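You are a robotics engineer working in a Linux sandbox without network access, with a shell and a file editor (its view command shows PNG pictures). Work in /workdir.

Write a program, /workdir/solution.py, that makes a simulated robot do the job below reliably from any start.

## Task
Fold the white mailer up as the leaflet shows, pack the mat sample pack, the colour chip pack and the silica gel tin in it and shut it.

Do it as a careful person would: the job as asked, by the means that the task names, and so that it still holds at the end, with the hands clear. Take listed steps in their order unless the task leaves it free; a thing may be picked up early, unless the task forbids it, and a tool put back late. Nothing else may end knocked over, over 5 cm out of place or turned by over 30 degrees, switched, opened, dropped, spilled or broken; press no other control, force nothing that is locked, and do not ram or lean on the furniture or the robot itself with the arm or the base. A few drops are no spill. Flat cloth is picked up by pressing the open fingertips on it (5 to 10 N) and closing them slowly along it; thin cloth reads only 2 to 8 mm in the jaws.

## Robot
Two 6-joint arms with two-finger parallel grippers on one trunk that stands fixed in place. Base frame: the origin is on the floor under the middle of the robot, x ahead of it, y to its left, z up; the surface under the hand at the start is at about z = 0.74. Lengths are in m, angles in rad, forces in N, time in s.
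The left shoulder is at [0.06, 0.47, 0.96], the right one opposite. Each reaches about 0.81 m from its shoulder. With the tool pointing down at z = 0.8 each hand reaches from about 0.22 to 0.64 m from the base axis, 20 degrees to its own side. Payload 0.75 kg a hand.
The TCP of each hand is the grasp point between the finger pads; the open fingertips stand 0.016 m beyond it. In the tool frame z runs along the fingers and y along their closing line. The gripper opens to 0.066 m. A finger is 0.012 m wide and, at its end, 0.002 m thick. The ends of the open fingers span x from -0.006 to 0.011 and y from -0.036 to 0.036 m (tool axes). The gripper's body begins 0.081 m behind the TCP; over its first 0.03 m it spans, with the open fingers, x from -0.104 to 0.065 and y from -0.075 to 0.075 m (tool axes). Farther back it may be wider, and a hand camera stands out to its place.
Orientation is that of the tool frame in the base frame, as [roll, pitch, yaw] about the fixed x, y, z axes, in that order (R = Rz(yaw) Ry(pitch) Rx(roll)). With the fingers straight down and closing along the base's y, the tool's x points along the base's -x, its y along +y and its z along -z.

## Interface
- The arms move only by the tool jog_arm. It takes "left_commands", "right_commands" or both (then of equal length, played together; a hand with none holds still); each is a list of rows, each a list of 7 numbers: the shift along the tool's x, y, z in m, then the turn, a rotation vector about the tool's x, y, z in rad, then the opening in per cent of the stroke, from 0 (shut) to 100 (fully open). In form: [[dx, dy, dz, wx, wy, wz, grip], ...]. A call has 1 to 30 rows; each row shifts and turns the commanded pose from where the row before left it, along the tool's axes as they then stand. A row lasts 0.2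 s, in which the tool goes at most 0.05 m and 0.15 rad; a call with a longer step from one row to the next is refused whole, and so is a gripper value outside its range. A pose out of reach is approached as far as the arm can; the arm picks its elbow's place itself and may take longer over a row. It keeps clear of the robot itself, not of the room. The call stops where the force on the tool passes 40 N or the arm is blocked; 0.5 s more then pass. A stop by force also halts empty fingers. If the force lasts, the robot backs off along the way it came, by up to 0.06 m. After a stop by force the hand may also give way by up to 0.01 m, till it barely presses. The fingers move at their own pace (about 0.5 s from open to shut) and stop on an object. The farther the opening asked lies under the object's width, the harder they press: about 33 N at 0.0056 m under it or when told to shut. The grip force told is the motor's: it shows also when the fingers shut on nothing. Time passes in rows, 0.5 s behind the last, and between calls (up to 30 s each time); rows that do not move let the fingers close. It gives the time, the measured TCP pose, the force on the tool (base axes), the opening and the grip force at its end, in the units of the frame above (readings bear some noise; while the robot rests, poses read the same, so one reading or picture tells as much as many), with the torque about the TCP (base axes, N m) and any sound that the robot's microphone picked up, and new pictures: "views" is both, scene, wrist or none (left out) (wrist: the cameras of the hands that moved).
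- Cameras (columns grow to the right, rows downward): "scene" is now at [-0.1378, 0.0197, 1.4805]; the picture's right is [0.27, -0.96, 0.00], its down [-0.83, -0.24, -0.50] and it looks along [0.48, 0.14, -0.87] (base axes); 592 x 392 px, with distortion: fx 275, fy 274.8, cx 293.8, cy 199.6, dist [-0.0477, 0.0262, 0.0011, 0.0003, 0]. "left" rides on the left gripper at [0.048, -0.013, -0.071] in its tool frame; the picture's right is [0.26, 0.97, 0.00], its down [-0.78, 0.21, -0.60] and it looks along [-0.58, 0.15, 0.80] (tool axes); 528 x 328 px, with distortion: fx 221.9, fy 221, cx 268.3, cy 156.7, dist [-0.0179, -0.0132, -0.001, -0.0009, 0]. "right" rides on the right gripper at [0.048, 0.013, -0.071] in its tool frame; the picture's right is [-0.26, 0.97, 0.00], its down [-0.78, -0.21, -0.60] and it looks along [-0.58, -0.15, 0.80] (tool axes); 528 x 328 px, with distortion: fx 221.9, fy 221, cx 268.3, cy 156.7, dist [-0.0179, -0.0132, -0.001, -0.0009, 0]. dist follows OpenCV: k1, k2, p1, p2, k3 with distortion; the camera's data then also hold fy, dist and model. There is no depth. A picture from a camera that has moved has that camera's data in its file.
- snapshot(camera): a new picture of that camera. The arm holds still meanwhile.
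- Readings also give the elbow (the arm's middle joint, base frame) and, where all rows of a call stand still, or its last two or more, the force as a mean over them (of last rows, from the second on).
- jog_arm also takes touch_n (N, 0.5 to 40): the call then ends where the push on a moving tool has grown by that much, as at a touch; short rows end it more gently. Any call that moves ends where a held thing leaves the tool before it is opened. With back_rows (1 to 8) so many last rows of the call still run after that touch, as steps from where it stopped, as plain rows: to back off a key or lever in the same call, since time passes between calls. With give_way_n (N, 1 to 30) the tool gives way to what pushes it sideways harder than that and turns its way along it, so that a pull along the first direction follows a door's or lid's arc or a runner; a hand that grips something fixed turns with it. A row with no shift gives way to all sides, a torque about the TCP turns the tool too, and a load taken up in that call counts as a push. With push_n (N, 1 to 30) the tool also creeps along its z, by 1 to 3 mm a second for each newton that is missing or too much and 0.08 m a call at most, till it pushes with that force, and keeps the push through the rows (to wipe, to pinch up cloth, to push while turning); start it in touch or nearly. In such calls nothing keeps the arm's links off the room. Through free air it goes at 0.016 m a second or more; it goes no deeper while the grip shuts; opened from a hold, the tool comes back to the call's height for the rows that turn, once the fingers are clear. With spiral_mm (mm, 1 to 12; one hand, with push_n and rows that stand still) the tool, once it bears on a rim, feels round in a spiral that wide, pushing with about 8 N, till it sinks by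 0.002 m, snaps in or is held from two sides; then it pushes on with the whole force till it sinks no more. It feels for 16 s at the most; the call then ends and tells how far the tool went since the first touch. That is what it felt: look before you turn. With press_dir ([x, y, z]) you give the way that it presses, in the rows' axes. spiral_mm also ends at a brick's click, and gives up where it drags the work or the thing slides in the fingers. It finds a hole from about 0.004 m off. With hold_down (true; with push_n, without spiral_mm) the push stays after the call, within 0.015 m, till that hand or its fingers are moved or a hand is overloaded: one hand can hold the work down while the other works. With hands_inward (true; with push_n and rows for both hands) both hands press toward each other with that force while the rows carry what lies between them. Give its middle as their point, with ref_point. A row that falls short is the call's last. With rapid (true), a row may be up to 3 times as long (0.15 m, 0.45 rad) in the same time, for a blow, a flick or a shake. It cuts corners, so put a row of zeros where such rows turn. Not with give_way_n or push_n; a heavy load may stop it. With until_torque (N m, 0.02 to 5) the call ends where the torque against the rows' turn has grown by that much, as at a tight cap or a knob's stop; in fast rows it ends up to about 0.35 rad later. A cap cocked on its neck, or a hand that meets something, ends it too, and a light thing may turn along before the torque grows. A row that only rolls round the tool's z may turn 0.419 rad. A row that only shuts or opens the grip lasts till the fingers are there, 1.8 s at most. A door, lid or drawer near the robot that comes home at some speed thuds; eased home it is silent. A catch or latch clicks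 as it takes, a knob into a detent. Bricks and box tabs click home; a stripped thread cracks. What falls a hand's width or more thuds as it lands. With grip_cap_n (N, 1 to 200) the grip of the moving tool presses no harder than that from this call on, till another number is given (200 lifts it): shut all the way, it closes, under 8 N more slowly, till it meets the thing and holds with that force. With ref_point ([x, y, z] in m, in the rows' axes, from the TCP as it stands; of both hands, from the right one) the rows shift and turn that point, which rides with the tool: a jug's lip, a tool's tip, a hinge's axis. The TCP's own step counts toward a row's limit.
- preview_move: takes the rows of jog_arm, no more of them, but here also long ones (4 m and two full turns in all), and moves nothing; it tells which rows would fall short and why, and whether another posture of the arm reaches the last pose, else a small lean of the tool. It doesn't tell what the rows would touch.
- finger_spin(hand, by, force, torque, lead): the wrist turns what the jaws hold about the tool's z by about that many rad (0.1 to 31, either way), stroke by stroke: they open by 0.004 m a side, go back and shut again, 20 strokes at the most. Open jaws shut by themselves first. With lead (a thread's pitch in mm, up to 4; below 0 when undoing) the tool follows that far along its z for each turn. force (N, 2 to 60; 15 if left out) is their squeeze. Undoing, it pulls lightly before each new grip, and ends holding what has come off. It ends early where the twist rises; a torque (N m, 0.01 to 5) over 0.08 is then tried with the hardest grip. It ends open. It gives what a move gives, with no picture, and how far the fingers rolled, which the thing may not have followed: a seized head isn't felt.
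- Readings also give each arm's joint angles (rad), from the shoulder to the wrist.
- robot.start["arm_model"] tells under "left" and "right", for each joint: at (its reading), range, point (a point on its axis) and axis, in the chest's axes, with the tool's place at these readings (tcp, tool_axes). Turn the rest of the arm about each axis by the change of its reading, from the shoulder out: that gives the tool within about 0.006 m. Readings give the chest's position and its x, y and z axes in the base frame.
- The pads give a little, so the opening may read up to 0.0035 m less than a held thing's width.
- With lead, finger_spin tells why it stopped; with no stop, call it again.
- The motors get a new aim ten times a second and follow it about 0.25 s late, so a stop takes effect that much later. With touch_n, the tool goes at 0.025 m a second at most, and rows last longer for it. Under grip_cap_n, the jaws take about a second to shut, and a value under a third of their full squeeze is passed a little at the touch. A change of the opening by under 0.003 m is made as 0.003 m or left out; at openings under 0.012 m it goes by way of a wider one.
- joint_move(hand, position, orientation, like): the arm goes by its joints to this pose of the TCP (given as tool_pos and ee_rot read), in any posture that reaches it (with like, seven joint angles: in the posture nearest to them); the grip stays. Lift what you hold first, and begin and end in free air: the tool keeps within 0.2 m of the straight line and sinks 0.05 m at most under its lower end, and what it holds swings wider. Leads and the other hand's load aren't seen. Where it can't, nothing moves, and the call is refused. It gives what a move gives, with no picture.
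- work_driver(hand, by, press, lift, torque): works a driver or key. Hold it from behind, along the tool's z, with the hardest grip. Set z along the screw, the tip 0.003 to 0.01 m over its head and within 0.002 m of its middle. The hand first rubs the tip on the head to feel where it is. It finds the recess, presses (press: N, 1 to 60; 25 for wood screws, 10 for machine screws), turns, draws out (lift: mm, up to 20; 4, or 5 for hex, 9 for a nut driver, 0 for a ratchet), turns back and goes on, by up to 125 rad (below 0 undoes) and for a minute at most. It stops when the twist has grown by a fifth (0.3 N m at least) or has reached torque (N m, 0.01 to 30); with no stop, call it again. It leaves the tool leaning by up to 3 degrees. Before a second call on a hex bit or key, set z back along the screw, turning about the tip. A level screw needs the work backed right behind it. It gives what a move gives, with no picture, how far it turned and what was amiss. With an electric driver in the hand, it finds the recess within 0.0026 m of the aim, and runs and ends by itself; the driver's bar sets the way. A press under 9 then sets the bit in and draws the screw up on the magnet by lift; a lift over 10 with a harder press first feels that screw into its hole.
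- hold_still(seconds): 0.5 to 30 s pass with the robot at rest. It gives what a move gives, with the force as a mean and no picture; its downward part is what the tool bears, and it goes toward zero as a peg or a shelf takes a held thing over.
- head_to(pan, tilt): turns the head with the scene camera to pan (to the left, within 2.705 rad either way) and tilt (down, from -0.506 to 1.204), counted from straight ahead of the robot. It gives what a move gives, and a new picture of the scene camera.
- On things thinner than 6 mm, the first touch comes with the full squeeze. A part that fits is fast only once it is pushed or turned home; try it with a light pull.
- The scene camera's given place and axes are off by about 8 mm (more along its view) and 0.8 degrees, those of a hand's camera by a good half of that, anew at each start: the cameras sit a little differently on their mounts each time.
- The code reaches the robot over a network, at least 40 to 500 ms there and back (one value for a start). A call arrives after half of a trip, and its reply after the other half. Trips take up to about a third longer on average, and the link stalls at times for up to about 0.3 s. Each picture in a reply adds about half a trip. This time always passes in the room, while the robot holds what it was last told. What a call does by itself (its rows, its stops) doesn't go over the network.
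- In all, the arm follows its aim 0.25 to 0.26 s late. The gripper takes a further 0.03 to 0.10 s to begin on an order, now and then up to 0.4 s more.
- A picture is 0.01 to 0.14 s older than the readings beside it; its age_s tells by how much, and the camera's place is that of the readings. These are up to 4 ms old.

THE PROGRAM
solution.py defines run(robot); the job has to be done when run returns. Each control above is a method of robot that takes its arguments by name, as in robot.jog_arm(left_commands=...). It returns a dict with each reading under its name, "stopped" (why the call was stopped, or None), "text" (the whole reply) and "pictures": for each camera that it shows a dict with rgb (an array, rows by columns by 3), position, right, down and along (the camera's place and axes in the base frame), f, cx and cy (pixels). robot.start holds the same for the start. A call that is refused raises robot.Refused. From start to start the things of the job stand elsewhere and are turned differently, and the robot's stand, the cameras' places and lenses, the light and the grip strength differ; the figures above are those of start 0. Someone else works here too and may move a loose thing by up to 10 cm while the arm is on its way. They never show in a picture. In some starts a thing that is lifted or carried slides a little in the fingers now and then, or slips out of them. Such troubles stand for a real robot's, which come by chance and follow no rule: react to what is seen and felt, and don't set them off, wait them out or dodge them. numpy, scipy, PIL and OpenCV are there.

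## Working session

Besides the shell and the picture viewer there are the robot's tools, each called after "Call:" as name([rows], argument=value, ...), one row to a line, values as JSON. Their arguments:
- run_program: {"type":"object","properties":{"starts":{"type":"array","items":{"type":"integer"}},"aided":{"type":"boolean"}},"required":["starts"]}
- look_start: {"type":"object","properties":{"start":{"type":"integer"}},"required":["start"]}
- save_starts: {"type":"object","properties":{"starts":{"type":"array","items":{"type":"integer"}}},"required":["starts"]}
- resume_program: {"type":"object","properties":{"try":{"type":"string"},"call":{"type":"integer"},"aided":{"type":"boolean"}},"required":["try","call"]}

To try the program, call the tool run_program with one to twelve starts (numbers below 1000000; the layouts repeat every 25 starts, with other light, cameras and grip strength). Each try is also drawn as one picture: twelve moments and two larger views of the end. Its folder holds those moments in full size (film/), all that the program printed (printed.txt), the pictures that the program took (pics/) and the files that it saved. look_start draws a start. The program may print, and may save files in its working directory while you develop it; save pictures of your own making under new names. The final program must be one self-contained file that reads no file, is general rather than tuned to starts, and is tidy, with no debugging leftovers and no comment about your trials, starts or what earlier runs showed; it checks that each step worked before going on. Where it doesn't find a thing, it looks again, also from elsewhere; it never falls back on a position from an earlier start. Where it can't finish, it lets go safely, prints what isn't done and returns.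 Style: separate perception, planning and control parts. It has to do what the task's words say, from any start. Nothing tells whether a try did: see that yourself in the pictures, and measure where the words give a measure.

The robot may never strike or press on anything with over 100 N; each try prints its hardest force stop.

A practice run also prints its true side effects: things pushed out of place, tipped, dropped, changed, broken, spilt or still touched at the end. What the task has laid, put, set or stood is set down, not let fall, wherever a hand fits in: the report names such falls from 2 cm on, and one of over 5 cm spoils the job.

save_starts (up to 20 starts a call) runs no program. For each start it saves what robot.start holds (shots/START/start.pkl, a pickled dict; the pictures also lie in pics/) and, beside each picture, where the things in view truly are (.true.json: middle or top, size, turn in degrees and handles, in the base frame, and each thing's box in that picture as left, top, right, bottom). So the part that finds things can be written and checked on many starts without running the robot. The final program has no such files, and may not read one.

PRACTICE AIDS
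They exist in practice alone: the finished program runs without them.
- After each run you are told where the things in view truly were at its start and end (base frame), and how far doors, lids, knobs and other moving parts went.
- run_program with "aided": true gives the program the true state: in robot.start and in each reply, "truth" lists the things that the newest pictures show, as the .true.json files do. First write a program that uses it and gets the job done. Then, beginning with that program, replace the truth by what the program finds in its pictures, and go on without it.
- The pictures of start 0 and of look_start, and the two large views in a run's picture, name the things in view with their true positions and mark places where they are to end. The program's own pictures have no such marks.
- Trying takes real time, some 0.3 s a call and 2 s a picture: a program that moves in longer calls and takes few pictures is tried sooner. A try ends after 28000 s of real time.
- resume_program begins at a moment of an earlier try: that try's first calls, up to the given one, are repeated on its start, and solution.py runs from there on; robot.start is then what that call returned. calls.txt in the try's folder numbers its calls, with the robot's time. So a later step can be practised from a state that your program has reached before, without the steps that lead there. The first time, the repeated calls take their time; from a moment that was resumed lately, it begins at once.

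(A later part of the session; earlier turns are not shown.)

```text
truly, at the start (base frame, m): white mailer middle [0.311, -0.034, 0.741], turned -94.0 degrees; mat sample pack middle [0.466, -0.268, 0.748], turned -172.0 degrees; white mailer inside top [0.315, -0.034, 0.743], turned -94.0 degrees; colour chip pack middle [0.396, 0.365, 0.748], turned 145.0 degrees; silica gel tin middle [0.528, 0.152, 0.748], turned -104.0 degrees; white mailer left inner wall middle [0.326, 0.162, 0.741], turned to 0.0 degrees (shut 90.0, open 0.0); white mailer left wall top middle [0.323, 0.129, 0.741], turned to 0.0 degrees (shut 90.0, open 0.0); white mailer left outer wall middle [0.321, 0.095, 0.741], turned to -0.0 degrees (shut 90.0, open 0.0); white mailer left front ear middle [0.238, 0.09, 0.741], turned to -0.0 degrees (shut 90.0, open 0.0); white mailer left back ear middle [0.401, 0.078, 0.741], turned to 0.0 degrees (shut 90.0, open 0.0); white mailer right outer wall middle [0.301, -0.162, 0.741], turned to -0.0 degrees (shut 90.0, open 0.0); white mailer right wall top middle [0.298, -0.196, 0.741], turned to 0.0 degrees (shut 90.0, open 0.0); white mailer right back ear middle [0.383, -0.158, 0.741], turned to 0.0 degrees (shut 90.0, open 0.0); white mailer right inner wall middle [0.295, -0.229, 0.741], turned to 0.0 degrees (shut 90.0, open 0.0); white mailer right front ear middle [0.22, -0.145, 0.741], turned to -0.0 degrees (shut 90.0, open 0.0); white mailer left lid wing middle [0.483, 0.063, 0.741], turned to 0.0 degrees (shut 90.0, open 0.0)
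truly, at the end (base frame, m): white mailer right wall top middle [0.411, -0.098, 0.803], turned to 88.1 degrees (shut 90.0, open 0.0); white mailer left wall top middle [0.411, 0.093, 0.803], turned to 88.8 degrees (shut 90.0, open 0.0); white mailer left front ear middle [0.381, 0.092, 0.771], turned to 89.4 degrees (shut 90.0, open 0.0); white mailer right inner wall middle [0.411, -0.094, 0.773], turned to 91.2 degrees (shut 90.0, open 0.0); white mailer left outer wall middle [0.411, 0.096, 0.772], turned to 89.5 degrees (shut 90.0, open 0.0); white mailer left lid wing middle [0.412, 0.085, 0.778], turned to 89.0 degrees (shut 90.0, open 0.0)
truly, parts that move: white mailer left inner wall turns from 90 (shut) to 0 (open) degrees: 0 at the start, -0.1 to 110.7 on the way, 90.6 at the end; white mailer left wall top turns from 90 (shut) to 0 (open) degrees: 0 at the start, 0 to 93.9 on the way, 88.8 at the end; white mailer left outer wall turns from 90 (shut) to 0 (open) degrees: -0 at the start, -0.2 to 91.5 on the way, 89.5 at the end; white mailer left front ear turns from 90 (shut) to 0 (open) degrees: -0 at the start, -19.1 to 133.6 on the way, 89.4 at the end; white mailer left back ear turns from 90 (shut) to 0 (open) degrees: 0 at the start, -28.8 to 135.8 on the way, 89.4 at the end; white mailer right outer wall turns from 90 (shut) to 0 (open) degrees: -0 at the start, -0.2 to 90.4 on the way, 89.5 at the end; white mailer right wall top turns from 90 (shut) to 0 (open) degrees: 0 at the start, 0 to 98.4 on the way, 88.1 at the end; white mailer right back ear turns from 90 (shut) to 0 (open) degrees: 0 at the start, -28.8 to 138.2 on the way, 89.5 at the end
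Could not pack the silica gel tin: the silica gel tin is not where it was.

start 89: the program ran to its end; ended at 2267 s after 1153 calls; force stops 0; side effects: none; picture: runs/118_start89/film.png
truly, at the start (base frame, m): white mailer middle [0.374, 0.02, 0.741], turned -101.0 degrees; mat sample pack middle [0.541, -0.278, 0.748], turned -102.0 degrees; white mailer inside top [0.378, 0.019, 0.743], turned -101.0 degrees; colour chip pack middle [0.347, 0.344, 0.748], turned 88.0 degrees; silica gel tin middle [0.512, 0.252, 0.748], turned 140.0 degrees; white mailer left inner wall middle [0.412, 0.213, 0.741], turned to 0.0 degrees (shut 90.0, open 0.0); white mailer left wall top middle [0.405, 0.18, 0.741], turned to 0.0 degrees (shut 90.0, open 0.0); white mailer left outer wall middle [0.399, 0.147, 0.741], turned to -0.0 degrees (shut 90.0, open 0.0); white mailer left front ear middle [0.317, 0.152, 0.741], turned to -0.0 degrees (shut 90.0, open 0.0); white mailer right outer wall middle [0.349, -0.106, 0.741], turned to -0.0 degrees (shut 90.0, open 0.0); white mailer right front ear middle [0.272, -0.08, 0.741], turned to -0.0 degrees (shut 90.0, open 0.0); white mailer right wall top middle [0.343, -0.14, 0.741], turned to 0.0 degrees (shut 90.0, open 0.0); white mailer right back ear middle [0.432, -0.111, 0.741], turned to 0.0 degrees (shut 90.0, open 0.0); white mailer left back ear middle [0.477, 0.12, 0.741], turned to 0.0 degrees (shut 90.0, open 0.0); white mailer front wall middle [0.293, 0.036, 0.741], turned to -0.0 degrees (shut 90.0, open 0.0); white mailer right inner wall middle [0.337, -0.172, 0.741], turned to 0.0 degrees (shut 90.0, open 0.0)
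truly, at the end (base frame, m): white mailer right wall top middle [0.414, -0.102, 0.802], turned to 93.3 degrees (shut 90.0, open 0.0); white mailer left wall top middle [0.419, 0.088, 0.803], turned to 87.9 degrees (shut 90.0, open 0.0); white mailer right inner wall middle [0.414, -0.098, 0.772], turned to 86.1 degrees (shut 90.0, open 0.0); white mailer left front ear middle [0.389, 0.089, 0.771], turned to 89.4 degrees (shut 90.0, open 0.0); white mailer left outer wall middle [0.419, 0.092, 0.772], turned to 89.5 degrees (shut 90.0, open 0.0); white mailer left inner wall middle [0.418, 0.084, 0.773], turned to 91.5 degrees (shut 90.0, open 0.0); white mailer left lid wing middle [0.42, 0.08, 0.778], turned to 88.9 degrees (shut 90.0, open 0.0)
truly, parts that move: white mailer left inner wall turns from 90 (shut) to 0 (open) degrees: 0 at the start, 0 to 113.5 on the way, 91.5 at the end; white mailer left wall top turns from 90 (shut) to 0 (open) degrees: 0 at the start, 0 to 96.1 on the way, 87.9 at the end; white mailer left outer wall turns from 90 (shut) to 0 (open) degrees: -0 at the start, -0.2 to 90.5 on the way, 89.5 at the end; white mailer left front ear turns from 90 (shut) to 0 (open) degrees: -0 at the start, -25.1 to 137.5 on the way, 89.4 at the end; white mailer right outer wall turns from 90 (shut) to 0 (open) degrees: -0 at the start, -0.2 to 90.5 on the way, 89.6 at the end; white mailer right front ear turns from 90 (shut) to 0 (open) degrees: -0 at the start, -25.1 to 140 on the way, 89.5 at the end; white mailer right wall top turns from 90 (shut) to 0 (open) degrees: 0 at the start, -0.7 to 98.4 on the way, 93.3 at the end; white mailer right back ear turns from 90 (shut) to 0 (open) degrees: 0 at the start, -28 to 134.3 on the way, 89.5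 at the end

start 91: the program ran to its end; ended at 2402 s after 1228 calls; force stops 0; side effects: none; picture: runs/118_start91/film.png
truly, at the start (base frame, m): white mailer middle [0.43, -0.067, 0.741], turned 120.0 degrees; mat sample pack middle [0.508, -0.347, 0.748], turned 46.0 degrees; white mailer inside top [0.426, -0.069, 0.743], turned 120.0 degrees; colour chip pack middle [0.353, 0.383, 0.748], turned -41.0 degrees; silica gel tin middle [0.471, 0.176, 0.748], turned -32.0 degrees; white mailer back wall middle [0.358, -0.108, 0.741], turned to -0.0 degrees (shut 90.0, open 0.0); white mailer lid middle [0.288, -0.149, 0.741], turned to -0.0 degrees (shut 90.0, open 0.0); white mailer right inner wall middle [0.331, 0.103, 0.741], turned to 0.0 degrees (shut 90.0, open 0.0); white mailer right wall top middle [0.348, 0.074, 0.741], turned to 0.0 degrees (shut 90.0, open 0.0); white mailer left lid wing middle [0.343, -0.244, 0.741], turned to 0.0 degrees (shut 90.0, open 0.0); white mailer right lid wing middle [0.232, -0.055, 0.741], turned to 0.0 degrees (shut 90.0, open 0.0); white mailer left back ear middle [0.419, -0.21, 0.741], turned to 0.0 degrees (shut 90.0, open 0.0); white mailer right back ear middle [0.3, -0.006, 0.741], turned to 0.0 degrees (shut 90.0, open 0.0); white mailer tuck flap middle [0.22, -0.188, 0.741], turned to -0.0 degrees (shut 90.0, open 0.0); white mailer right outer wall middle [0.365, 0.045, 0.741], turned to -0.0 degrees (shut 90.0, open 0.0); white mailer right front ear middle [0.441, 0.076, 0.741], turned to -0.0 degrees (shut 90.0, open 0.0)
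truly, at the end (base frame, m): white mailer right wall top middle [0.412, -0.114, 0.803], turned to 83.2 degrees (shut 90.0, open 0.0); white mailer right outer wall middle [0.412, -0.117, 0.772], turned to 89.6 degrees (shut 90.0, open 0.0); white mailer right inner wall middle [0.412, -0.11, 0.773], turned to 96.1 degrees (shut 90.0, open 0.0); white mailer left wall top middle [0.425, 0.076, 0.802], turned to 90.8 degrees (shut 90.0, open 0.0); white mailer left front ear middle [0.395, 0.078, 0.771], turned to 89.4 degrees (shut 90.0, open 0.0); white mailer left outer wall middle [0.425, 0.08, 0.772], turned to 89.5 degrees (shut 90.0, open 0.0); white mailer left inner wall middle [0.425, 0.073, 0.772], turned to 88.6 degrees (shut 90.0, open 0.0); white mailer left lid wing middle [0.426, 0.069, 0.778], turned to 89.0 degrees (shut 90.0, open 0.0)
truly, parts that move: white mailer back wall turns from 90 (shut) to 0 (open) degrees: -0 at the start, -0.3 to 148.6 on the way, 91.2 at the end; white mailer lid turns from 90 (shut) to 0 (open) degrees: -0 at the start, -63.3 to 91.4 on the way, 91.4 at the end; white mailer right inner wall turns from 90 (shut) to 0 (open) degrees: 0 at the start, -0.1 to 110.1 on the way, 96.1 at the end; white mailer right wall top turns from 90 (shut) to 0 (open) degrees: 0 at the start, -0.1 to 98.4 on the way, 83.2 at the end; white mailer left lid wing turns from 90 (shut) to 0 (open) degrees: 0 at the start, 0 to 97.5 on the way, 89 at the end; white mailer right lid wing turns from 90 (shut) to 0 (open) degrees: 0 at the start, 0 to 96.4 on the way, 89 at the end; white mailer left back ear turns from 90 (shut) to 0 (open) degrees: 0 at the start, -29.9 to 137.9 on the way, 89.5 at the end; white mailer right back ear turns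 from 90 (shut) to 0 (open) degrees: 0 at the start, -29.9 to 141.5 on the way, 89.5 at the end
Could not set aside the mat sample pack: the right hand does not reach [ 0.5 -0.3  0.8].
Could not set aside the mat sample pack: the right hand does not reach [ 0.5 -0.3  0.8].
Could not set aside the silica gel tin: a move ended early: stopped in row 4 (left hand): the held thing left the tool; the commanded pose is now the measured one.

start 93: the program ran to its end; ended at 1944 s after 1091 calls; force stops 0; side effects: none; picture: runs/118_start93/film.png
truly, at the start (base frame, m): white mailer middle [0.352, 0.003, 0.741], turned -94.0 degrees; mat sample pack middle [0.623, -0.295, 0.748], turned 3.0 degrees; white mailer inside top [0.356, 0.003, 0.743], turned -94.0 degrees; colour chip pack middle [0.281, 0.351, 0.748], turned 123.0 degrees; silica gel tin middle [0.416, 0.298, 0.748], turned 15.0 degrees; white mailer right outer wall middle [0.342, -0.125, 0.741], turned to -0.0 degrees (shut 90.0, open 0.0); white mailer right wall top middle [0.34, -0.159, 0.741], turned to 0.0 degrees (shut 90.0, open 0.0); white mailer right front ear middle [0.262, -0.108, 0.741], turned to -0.0 degrees (shut 90.0, open 0.0); white mailer right back ear middle [0.424, -0.12, 0.741], turned to 0.0 degrees (shut 90.0, open 0.0); white mailer right inner wall middle [0.337, -0.192, 0.741], turned to 0.0 degrees (shut 90.0, open 0.0); white mailer front wall middle [0.269, 0.009, 0.741], turned to 0.0 degrees (shut 90.0, open 0.0); white mailer back wall middle [0.435, -0.003, 0.741], turned to -0.0 degrees (shut 90.0, open 0.0); white mailer right lid wing middle [0.508, -0.118, 0.741], turned to 0.0 degrees (shut 90.0, open 0.0); white mailer lid middle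 [0.516, -0.009, 0.741], turned to -0.0 degrees (shut 90.0, open 0.0); white mailer left inner wall middle [0.366, 0.199, 0.741], turned to 0.0 degrees (shut 90.0, open 0.0); white mailer left wall top middle [0.364, 0.166, 0.741], turned to 0.0 degrees (shut 90.0, open 0.0)
truly, at the end (base frame, m): white mailer right wall top middle [0.418, -0.098, 0.803], turned to 87.2 degrees (shut 90.0, open 0.0); white mailer left wall top middle [0.414, 0.092, 0.802], turned to 90.8 degrees (shut 90.0, open 0.0); white mailer right inner wall middle [0.418, -0.094, 0.773], turned to 92.1 degrees (shut 90.0, open 0.0); white mailer left front ear middle [0.384, 0.092, 0.771], turned to 89.4 degrees (shut 90.0, open 0.0); white mailer left outer wall middle [0.414, 0.096, 0.772], turned to 89.5 degrees (shut 90.0, open 0.0); white mailer left inner wall middle [0.414, 0.089, 0.772], turned to 88.6 degrees (shut 90.0, open 0.0); white mailer left lid wing middle [0.415, 0.085, 0.778], turned to 89.0 degrees (shut 90.0, open 0.0)
truly, parts that move: white mailer right outer wall turns from 90 (shut) to 0 (open) degrees: -0 at the start, -0.2 to 90.4 on the way, 89.5 at the end; white mailer right wall top turns from 90 (shut) to 0 (open) degrees: 0 at the start, 0 to 99 on the way, 87.2 at the end; white mailer right front ear turns from 90 (shut) to 0 (open) degrees: -0 at the start, -25.5 to 136.8 on the way, 89.4 at the end; white mailer right back ear turns from 90 (shut) to 0 (open) degrees: 0 at the start, -28.5 to 143.2 on the way, 89.5 at the end; white mailer right inner wall turns from 90 (shut) to 0 (open) degrees: 0 at the start, 0 to 106.7 on the way, 92.1 at the end; white mailer front wall turns from 90 (shut) to 0 (open) degrees: 0 at the start, 0 to 145.5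 on the way, 89.2 at the end; white mailer back wall turns from 90 (shut) to 0 (open) degrees: -0 at the start, -0.4 to 148.3 on the way, 91.2 at the end; white mailer right lid wing turns from 90 (shut) to 0 (open) degrees: 0 at the start, 0 to 95.6 on the way, 89 at the end

start 94: the program ran to its end; ended at 2337 s after 1124 calls; force stops 0; side effects: none; picture: runs/118_start94/film.png
truly, at the start (base frame, m): white mailer middle [0.326, 0.087, 0.741], turned -80.0 degrees; mat sample pack middle [0.456, -0.218, 0.748], turned 65.0 degrees; white mailer inside top [0.33, 0.088, 0.743], turned -80.0 degrees; colour chip pack middle [0.255, 0.383, 0.748], turned -162.0 degrees; silica gel tin middle [0.454, 0.344, 0.748], turned 165.0 degrees; white mailer left wall top middle [0.296, 0.247, 0.741], turned to 0.0 degrees (shut 90.0, open 0.0); white mailer left inner wall middle [0.29, 0.28, 0.741], turned to 0.0 degrees (shut 90.0, open 0.0); white mailer left back ear middle [0.385, 0.218, 0.741], turned to 0.0 degrees (shut 90.0, open 0.0); white mailer left outer wall middle [0.302, 0.214, 0.741], turned to -0.0 degrees (shut 90.0, open 0.0); white mailer left lid wing middle [0.468, 0.225, 0.741], turned to 0.0 degrees (shut 90.0, open 0.0); white mailer left front ear middle [0.224, 0.188, 0.741], turned to -0.0 degrees (shut 90.0, open 0.0); white mailer right front ear middle [0.267, -0.044, 0.741], turned to -0.0 degrees (shut 90.0, open 0.0); white mailer back wall middle [0.408, 0.102, 0.741], turned to -0.0 degrees (shut 90.0, open 0.0); white mailer right outer wall middle [0.349, -0.04, 0.741], turned to -0.0 degrees (shut 90.0, open 0.0); white mailer right wall top middle [0.355, -0.073, 0.741], turned to 0.0 degrees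 (shut 90.0, open 0.0); white mailer right inner wall middle [0.361, -0.106, 0.741], turned to 0.0 degrees (shut 90.0, open 0.0)
truly, at the end (base frame, m): white mailer left wall top middle [0.418, 0.098, 0.803], turned to 87.2 degrees (shut 90.0, open 0.0); white mailer right wall top middle [0.425, -0.092, 0.802], turned to 91.0 degrees (shut 90.0, open 0.0); white mailer left front ear middle [0.389, 0.097, 0.771], turned to 89.4 degrees (shut 90.0, open 0.0); white mailer left outer wall middle [0.418, 0.101, 0.772], turned to 89.5 degrees (shut 90.0, open 0.0); white mailer left inner wall middle [0.419, 0.094, 0.773], turned to 92.2 degrees (shut 90.0, open 0.0); white mailer right outer wall middle [0.425, -0.096, 0.772], turned to 89.5 degrees (shut 90.0, open 0.0); white mailer left lid wing middle [0.42, 0.09, 0.778], turned to 89.0 degrees (shut 90.0, open 0.0); white mailer right inner wall middle [0.425, -0.089, 0.772], turned to 88.4 degrees (shut 90.0, open 0.0)
truly, parts that move: white mailer left wall top turns from 90 (shut) to 0 (open) degrees: 0 at the start, 0 to 97.7 on the way, 87.2 at the end; white mailer left inner wall turns from 90 (shut) to 0 (open) degrees: 0 at the start, 0 to 110.4 on the way, 92.2 at the end; white mailer left back ear turns from 90 (shut) to 0 (open) degrees: 0 at the start, -28.7 to 135.8 on the way, 89.5 at the end; white mailer left outer wall turns from 90 (shut) to 0 (open) degrees: -0 at the start, -0.2 to 90.5 on the way, 89.5 at the end; white mailer left lid wing turns from 90 (shut) to 0 (open) degrees: 0 at the start, -0.1 to 96.1 on the way, 89 at the end; white mailer left front ear turns from 90 (shut) to 0 (open) degrees: -0 at the start, -22 to 132.4 on the way, 89.4 at the end; white mailer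 right front ear turns from 90 (shut) to 0 (open) degrees: -0 at the start, -22 to 139.4 on the way, 89.4 at the end; white mailer back wall turns from 90 (shut) to 0 (open) degrees: -0 at the start, -0.4 to 148.4 on the way, 91.1 at the end
Could not pack the mat sample pack: a move ended early: stopped in row 5 (right hand): the held thing left the tool; the commanded pose is now the measured one.

start 98: the program ran to its end; ended at 2105 s after 1179 calls; force stops 1, the hardest at 40 N; side effects: none; picture: runs/118_start98/film.png
truly, at the start (base frame, m): white mailer middle [0.273, -0.023, 0.741], turned -92.0 degrees; mat sample pack middle [0.539, -0.395, 0.748], turned 86.0 degrees; white mailer inside top [0.277, -0.023, 0.743], turned -92.0 degrees; colour chip pack middle [0.265, 0.313, 0.748], turned 101.0 degrees; silica gel tin middle [0.515, 0.195, 0.748], turned -83.0 degrees; white mailer right back ear middle [0.35, -0.144, 0.741], turned to 0.0 degrees (shut 90.0, open 0.0); white mailer left back ear middle [0.359, 0.092, 0.741], turned to 0.0 degrees (shut 90.0, open 0.0); white mailer right lid wing middle [0.434, -0.138, 0.741], turned to 0.0 degrees (shut 90.0, open 0.0); white mailer left lid wing middle [0.441, 0.08, 0.741], turned to 0.0 degrees (shut 90.0, open 0.0); white mailer left inner wall middle [0.28, 0.173, 0.741], turned to 0.0 degrees (shut 90.0, open 0.0); white mailer left wall top middle [0.279, 0.14, 0.741], turned to 0.0 degrees (shut 90.0, open 0.0); white mailer right wall top middle [0.267, -0.186, 0.741], turned to 0.0 degrees (shut 90.0, open 0.0); white mailer right outer wall middle [0.268, -0.152, 0.741], turned to -0.0 degrees (shut 90.0, open 0.0); white mailer left outer wall middle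 [0.278, 0.106, 0.741], turned to -0.0 degrees (shut 90.0, open 0.0); white mailer right inner wall middle [0.266, -0.219, 0.741], turned to 0.0 degrees (shut 90.0, open 0.0); white mailer back wall middle [0.356, -0.026, 0.741], turned to -0.0 degrees (shut 90.0, open 0.0)
truly, at the end (base frame, m): white mailer right wall top middle [0.414, -0.099, 0.802], turned to 91.2 degrees (shut 90.0, open 0.0); white mailer left wall top middle [0.412, 0.091, 0.802], turned to 91.3 degrees (shut 90.0, open 0.0); white mailer right outer wall middle [0.414, -0.103, 0.772], turned to 89.5 degrees (shut 90.0, open 0.0); white mailer left front ear middle [0.383, 0.091, 0.771], turned to 89.4 degrees (shut 90.0, open 0.0); white mailer right inner wall middle [0.414, -0.096, 0.772], turned to 88.1 degrees (shut 90.0, open 0.0); white mailer left outer wall middle [0.412, 0.094, 0.772], turned to 89.5 degrees (shut 90.0, open 0.0); white mailer left inner wall middle [0.412, 0.087, 0.772], turned to 88.1 degrees (shut 90.0, open 0.0); white mailer left lid wing middle [0.414, 0.083, 0.778], turned to 89.0 degrees (shut 90.0, open 0.0)
truly, parts that move: white mailer right back ear turns from 90 (shut) to 0 (open) degrees: 0 at the start, -33.1 to 137.2 on the way, 89.5 at the end; white mailer left back ear turns from 90 (shut) to 0 (open) degrees: 0 at the start, -33.1 to 138.2 on the way, 89.5 at the end; white mailer right lid wing turns from 90 (shut) to 0 (open) degrees: 0 at the start, 0 to 95.5 on the way, 89 at the end; white mailer left lid wing turns from 90 (shut) to 0 (open) degrees: 0 at the start, 0 to 97.2 on the way, 89 at the end; white mailer left inner wall turns from 90 (shut) to 0 (open) degrees: 0 at the start, 0 to 110.5 on the way, 88.1 at the end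; white mailer left wall top turns from 90 (shut) to 0 (open) degrees: 0 at the start, -0.1 to 97.6 on the way, 91.3 at the end; white mailer right wall top turns from 90 (shut) to 0 (open) degrees: 0 at the start, -0.7 to 98.4 on the way, 91.2 at the end; white mailer right outer wall turns from 90 (shut) to 0 (open) degrees: -0 at the start, -0.1 to 90.4 on the way, 89.5 at the end
Could not raise the front wall: a move ended early: stopped in row 1 (left hand): the force on the tool passed its limit at 40 N (the readings are from after the stop); the commanded pose is now the measured one.
```

```bash
cd /workdir && sh s2.sh 12
```

```text
## 118_start74 pack mat 829,852
 MOVED 835 mat sa [ 487. -417. 748. 179. 0.] -> [ 504. -430. 748. 179. 0.]
 835 the mat sample pack is not where it was put_in:1960 pick_up:1885 look_at_pack:1820 [417,-1,-88,t0] B=89 F=89 lid=-34 w+=6
final [417,-3,-88,t0] B=91 F=89 lid=91 tuck=88 w+=89 w-=89 tops 89 83 [ 6  2 11  0] [ 7 -1 27  0] [ 1  3 43  0]
## 118_start75 
final [410,-4,-92,t0] B=91 F=89 lid=91 tuck=88 w+=89 w-=89 tops 87 83 [ 3  3 11  0] [ 3  8 27  0] [-1  7 43  0]
## 118_start77 slide 47,170,231,281,428; raise front 249,299,335,375; raise back 409,447,487
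 266  in row 1 (left hand): 40 N _front:2158 overbend:2125 creep:2622 creep:1044 persist:1058 [424,-3,-89,t3] B=39 F=32 i+=17 i-=16 w+=8
 415 the right hand does not reach all the way raise_back:2170 reach:2117 travel:1635 [430,-1,-83,t0] B=39 F=88 FE+=-14 FE-=-14 i+=17 i-=16 w+=8
final [428,-6,-88,t0] B=91 F=89 lid=91 tuck=88 w+=89 w-=89 tops 90 88 [ 7  8 11  0] [ 4  5 27  0] [ 4  7 43  0]
## 118_start79 raise front 210,258,294
 225  in row 1 (left hand): 40 N _front:2158 overbend:2125 creep:2622 creep:1044 persist:1058 [412,7,-85,t2] B=40 F=26 i+=16 i-=16 w+=7
final [411,-3,-88,t0] B=91 F=89 lid=91 tuck=88 w+=89 w-=89 tops 91 91 [ 1 -4 11  0] [-2 -1 27  0] [-5 -3 43  0]
## 118_start80 slide 67,188,246,297; raise front 266,315,351,391
 282  in row 1 (left hand): 40 N _front:2158 overbend:2125 creep:2622 creep:1044 persist:1058 [423,2,-89,t2] B=38 F=26 i+=16 i-=17 w+=7
final [424,-12,-86,t0] B=91 F=89 lid=91 tuck=88 w+=89 w-=89 tops 93 90 [ 3  1 11  0] [ 3  0 27  0] [-2  2 43  0]
## 118_start81 
final [412,-1,-88,t0] B=91 F=89 lid=91 tuck=88 w+=89 w-=89 tops 90 90 [ 3 -8 11  0] [ 6 -5 27  0] [12 -5 43  0]
## 118_start85 slide 53,176,237,948; pack tin 925,966
 MOVED 931 silica [ 452. 412. 748. -179. 0.] -> [439. 426. 748. 178. 0.]
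 931 the silica gel tin is not where it was put_in:1960 pick_up:1885 look_at_pack:1820 [411,7,-93,t0] B=89 F=89 lid=-34 w+=6
final [411,-3,-90,t0] B=91 F=89 lid=91 tuck=88 w+=89 w-=89 tops 88 89 [ 1  3 11  0] [ 1  5 27  0] [-3  2 43  0]
## 118_start89 start R 114,141; start front 168,197
final [416,-7,-91,t0] B=91 F=89 lid=91 tuck=88 w+=89 w-=89 tops 93 88 [ 5 -2 11  0] [ 3  0 27  0] [ 1  0 43  0]
## 118_start91 set aside mat 18,30,42; set aside tin 60,84; slide 100,113,126,249,308,437; raise front 326,361,401
 24 the right hand does not reach [ 0.5 -0.3  0.8] set_aside:1941 pick_up:1886 solve:936 [430,-67,120,t0] 
 36 the right hand does not reach [ 0.5 -0.3  0.8] set_aside:1941 pick_up:1886 solve:936 [430,-67,120,t0] 
 MOVED 74 silica [471. 176. 748. -32. 0.] -> [473. 207. 748. -25. 0.]
 74  in row 4 (left hand): the held thing left the tool; _aside:1942 carry:1909 [430,-67,120,t0] 
final [419,-19,-94,t0] B=91 F=89 lid=91 tuck=88 w+=89 w-=89 tops 83 91 [ 3  5 11  0] [ 1  5 27  0] [-2  7 43  0]
## 118_start93 
final [416,-3,-89,t0] B=91 F=89 lid=91 tuck=88 w+=89 w-=89 tops 87 91 [-4 -2 11  0] [-6 -2 27  0] [-4 -1 43  0]
## 118_start94 pack mat 858,888
 870  in row 5 (right hand): the held thing left the tool; _in:1964 carry:1909 [421,6,-88,t0] B=89 F=89 lid=-36 w+=6
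final [422,3,-88,t0] B=91 F=89 lid=92 tuck=88 w+=89 w-=89 tops 91 87 [ 2  3 11  0] [ 0  3 27  0] [-1  4 43  0]
## 118_start98 set aside chips 37,55; start R 151,178,206; raise front 302,333,370
 318  in row 1 (left hand): 40 N _front:2158 overbend:2125 creep:2622 creep:1044 persist:1058 [414,6,-89,t2] B=39 F=26 i+=16 i-=16 w+=5
final [413,-4,-90,t0] B=91 F=89 lid=91 tuck=88 w+=89 w-=89 tops 91 91 [ 4 -3 11  0] [ 4  0 27  0] [ 5  0 43  0]
```

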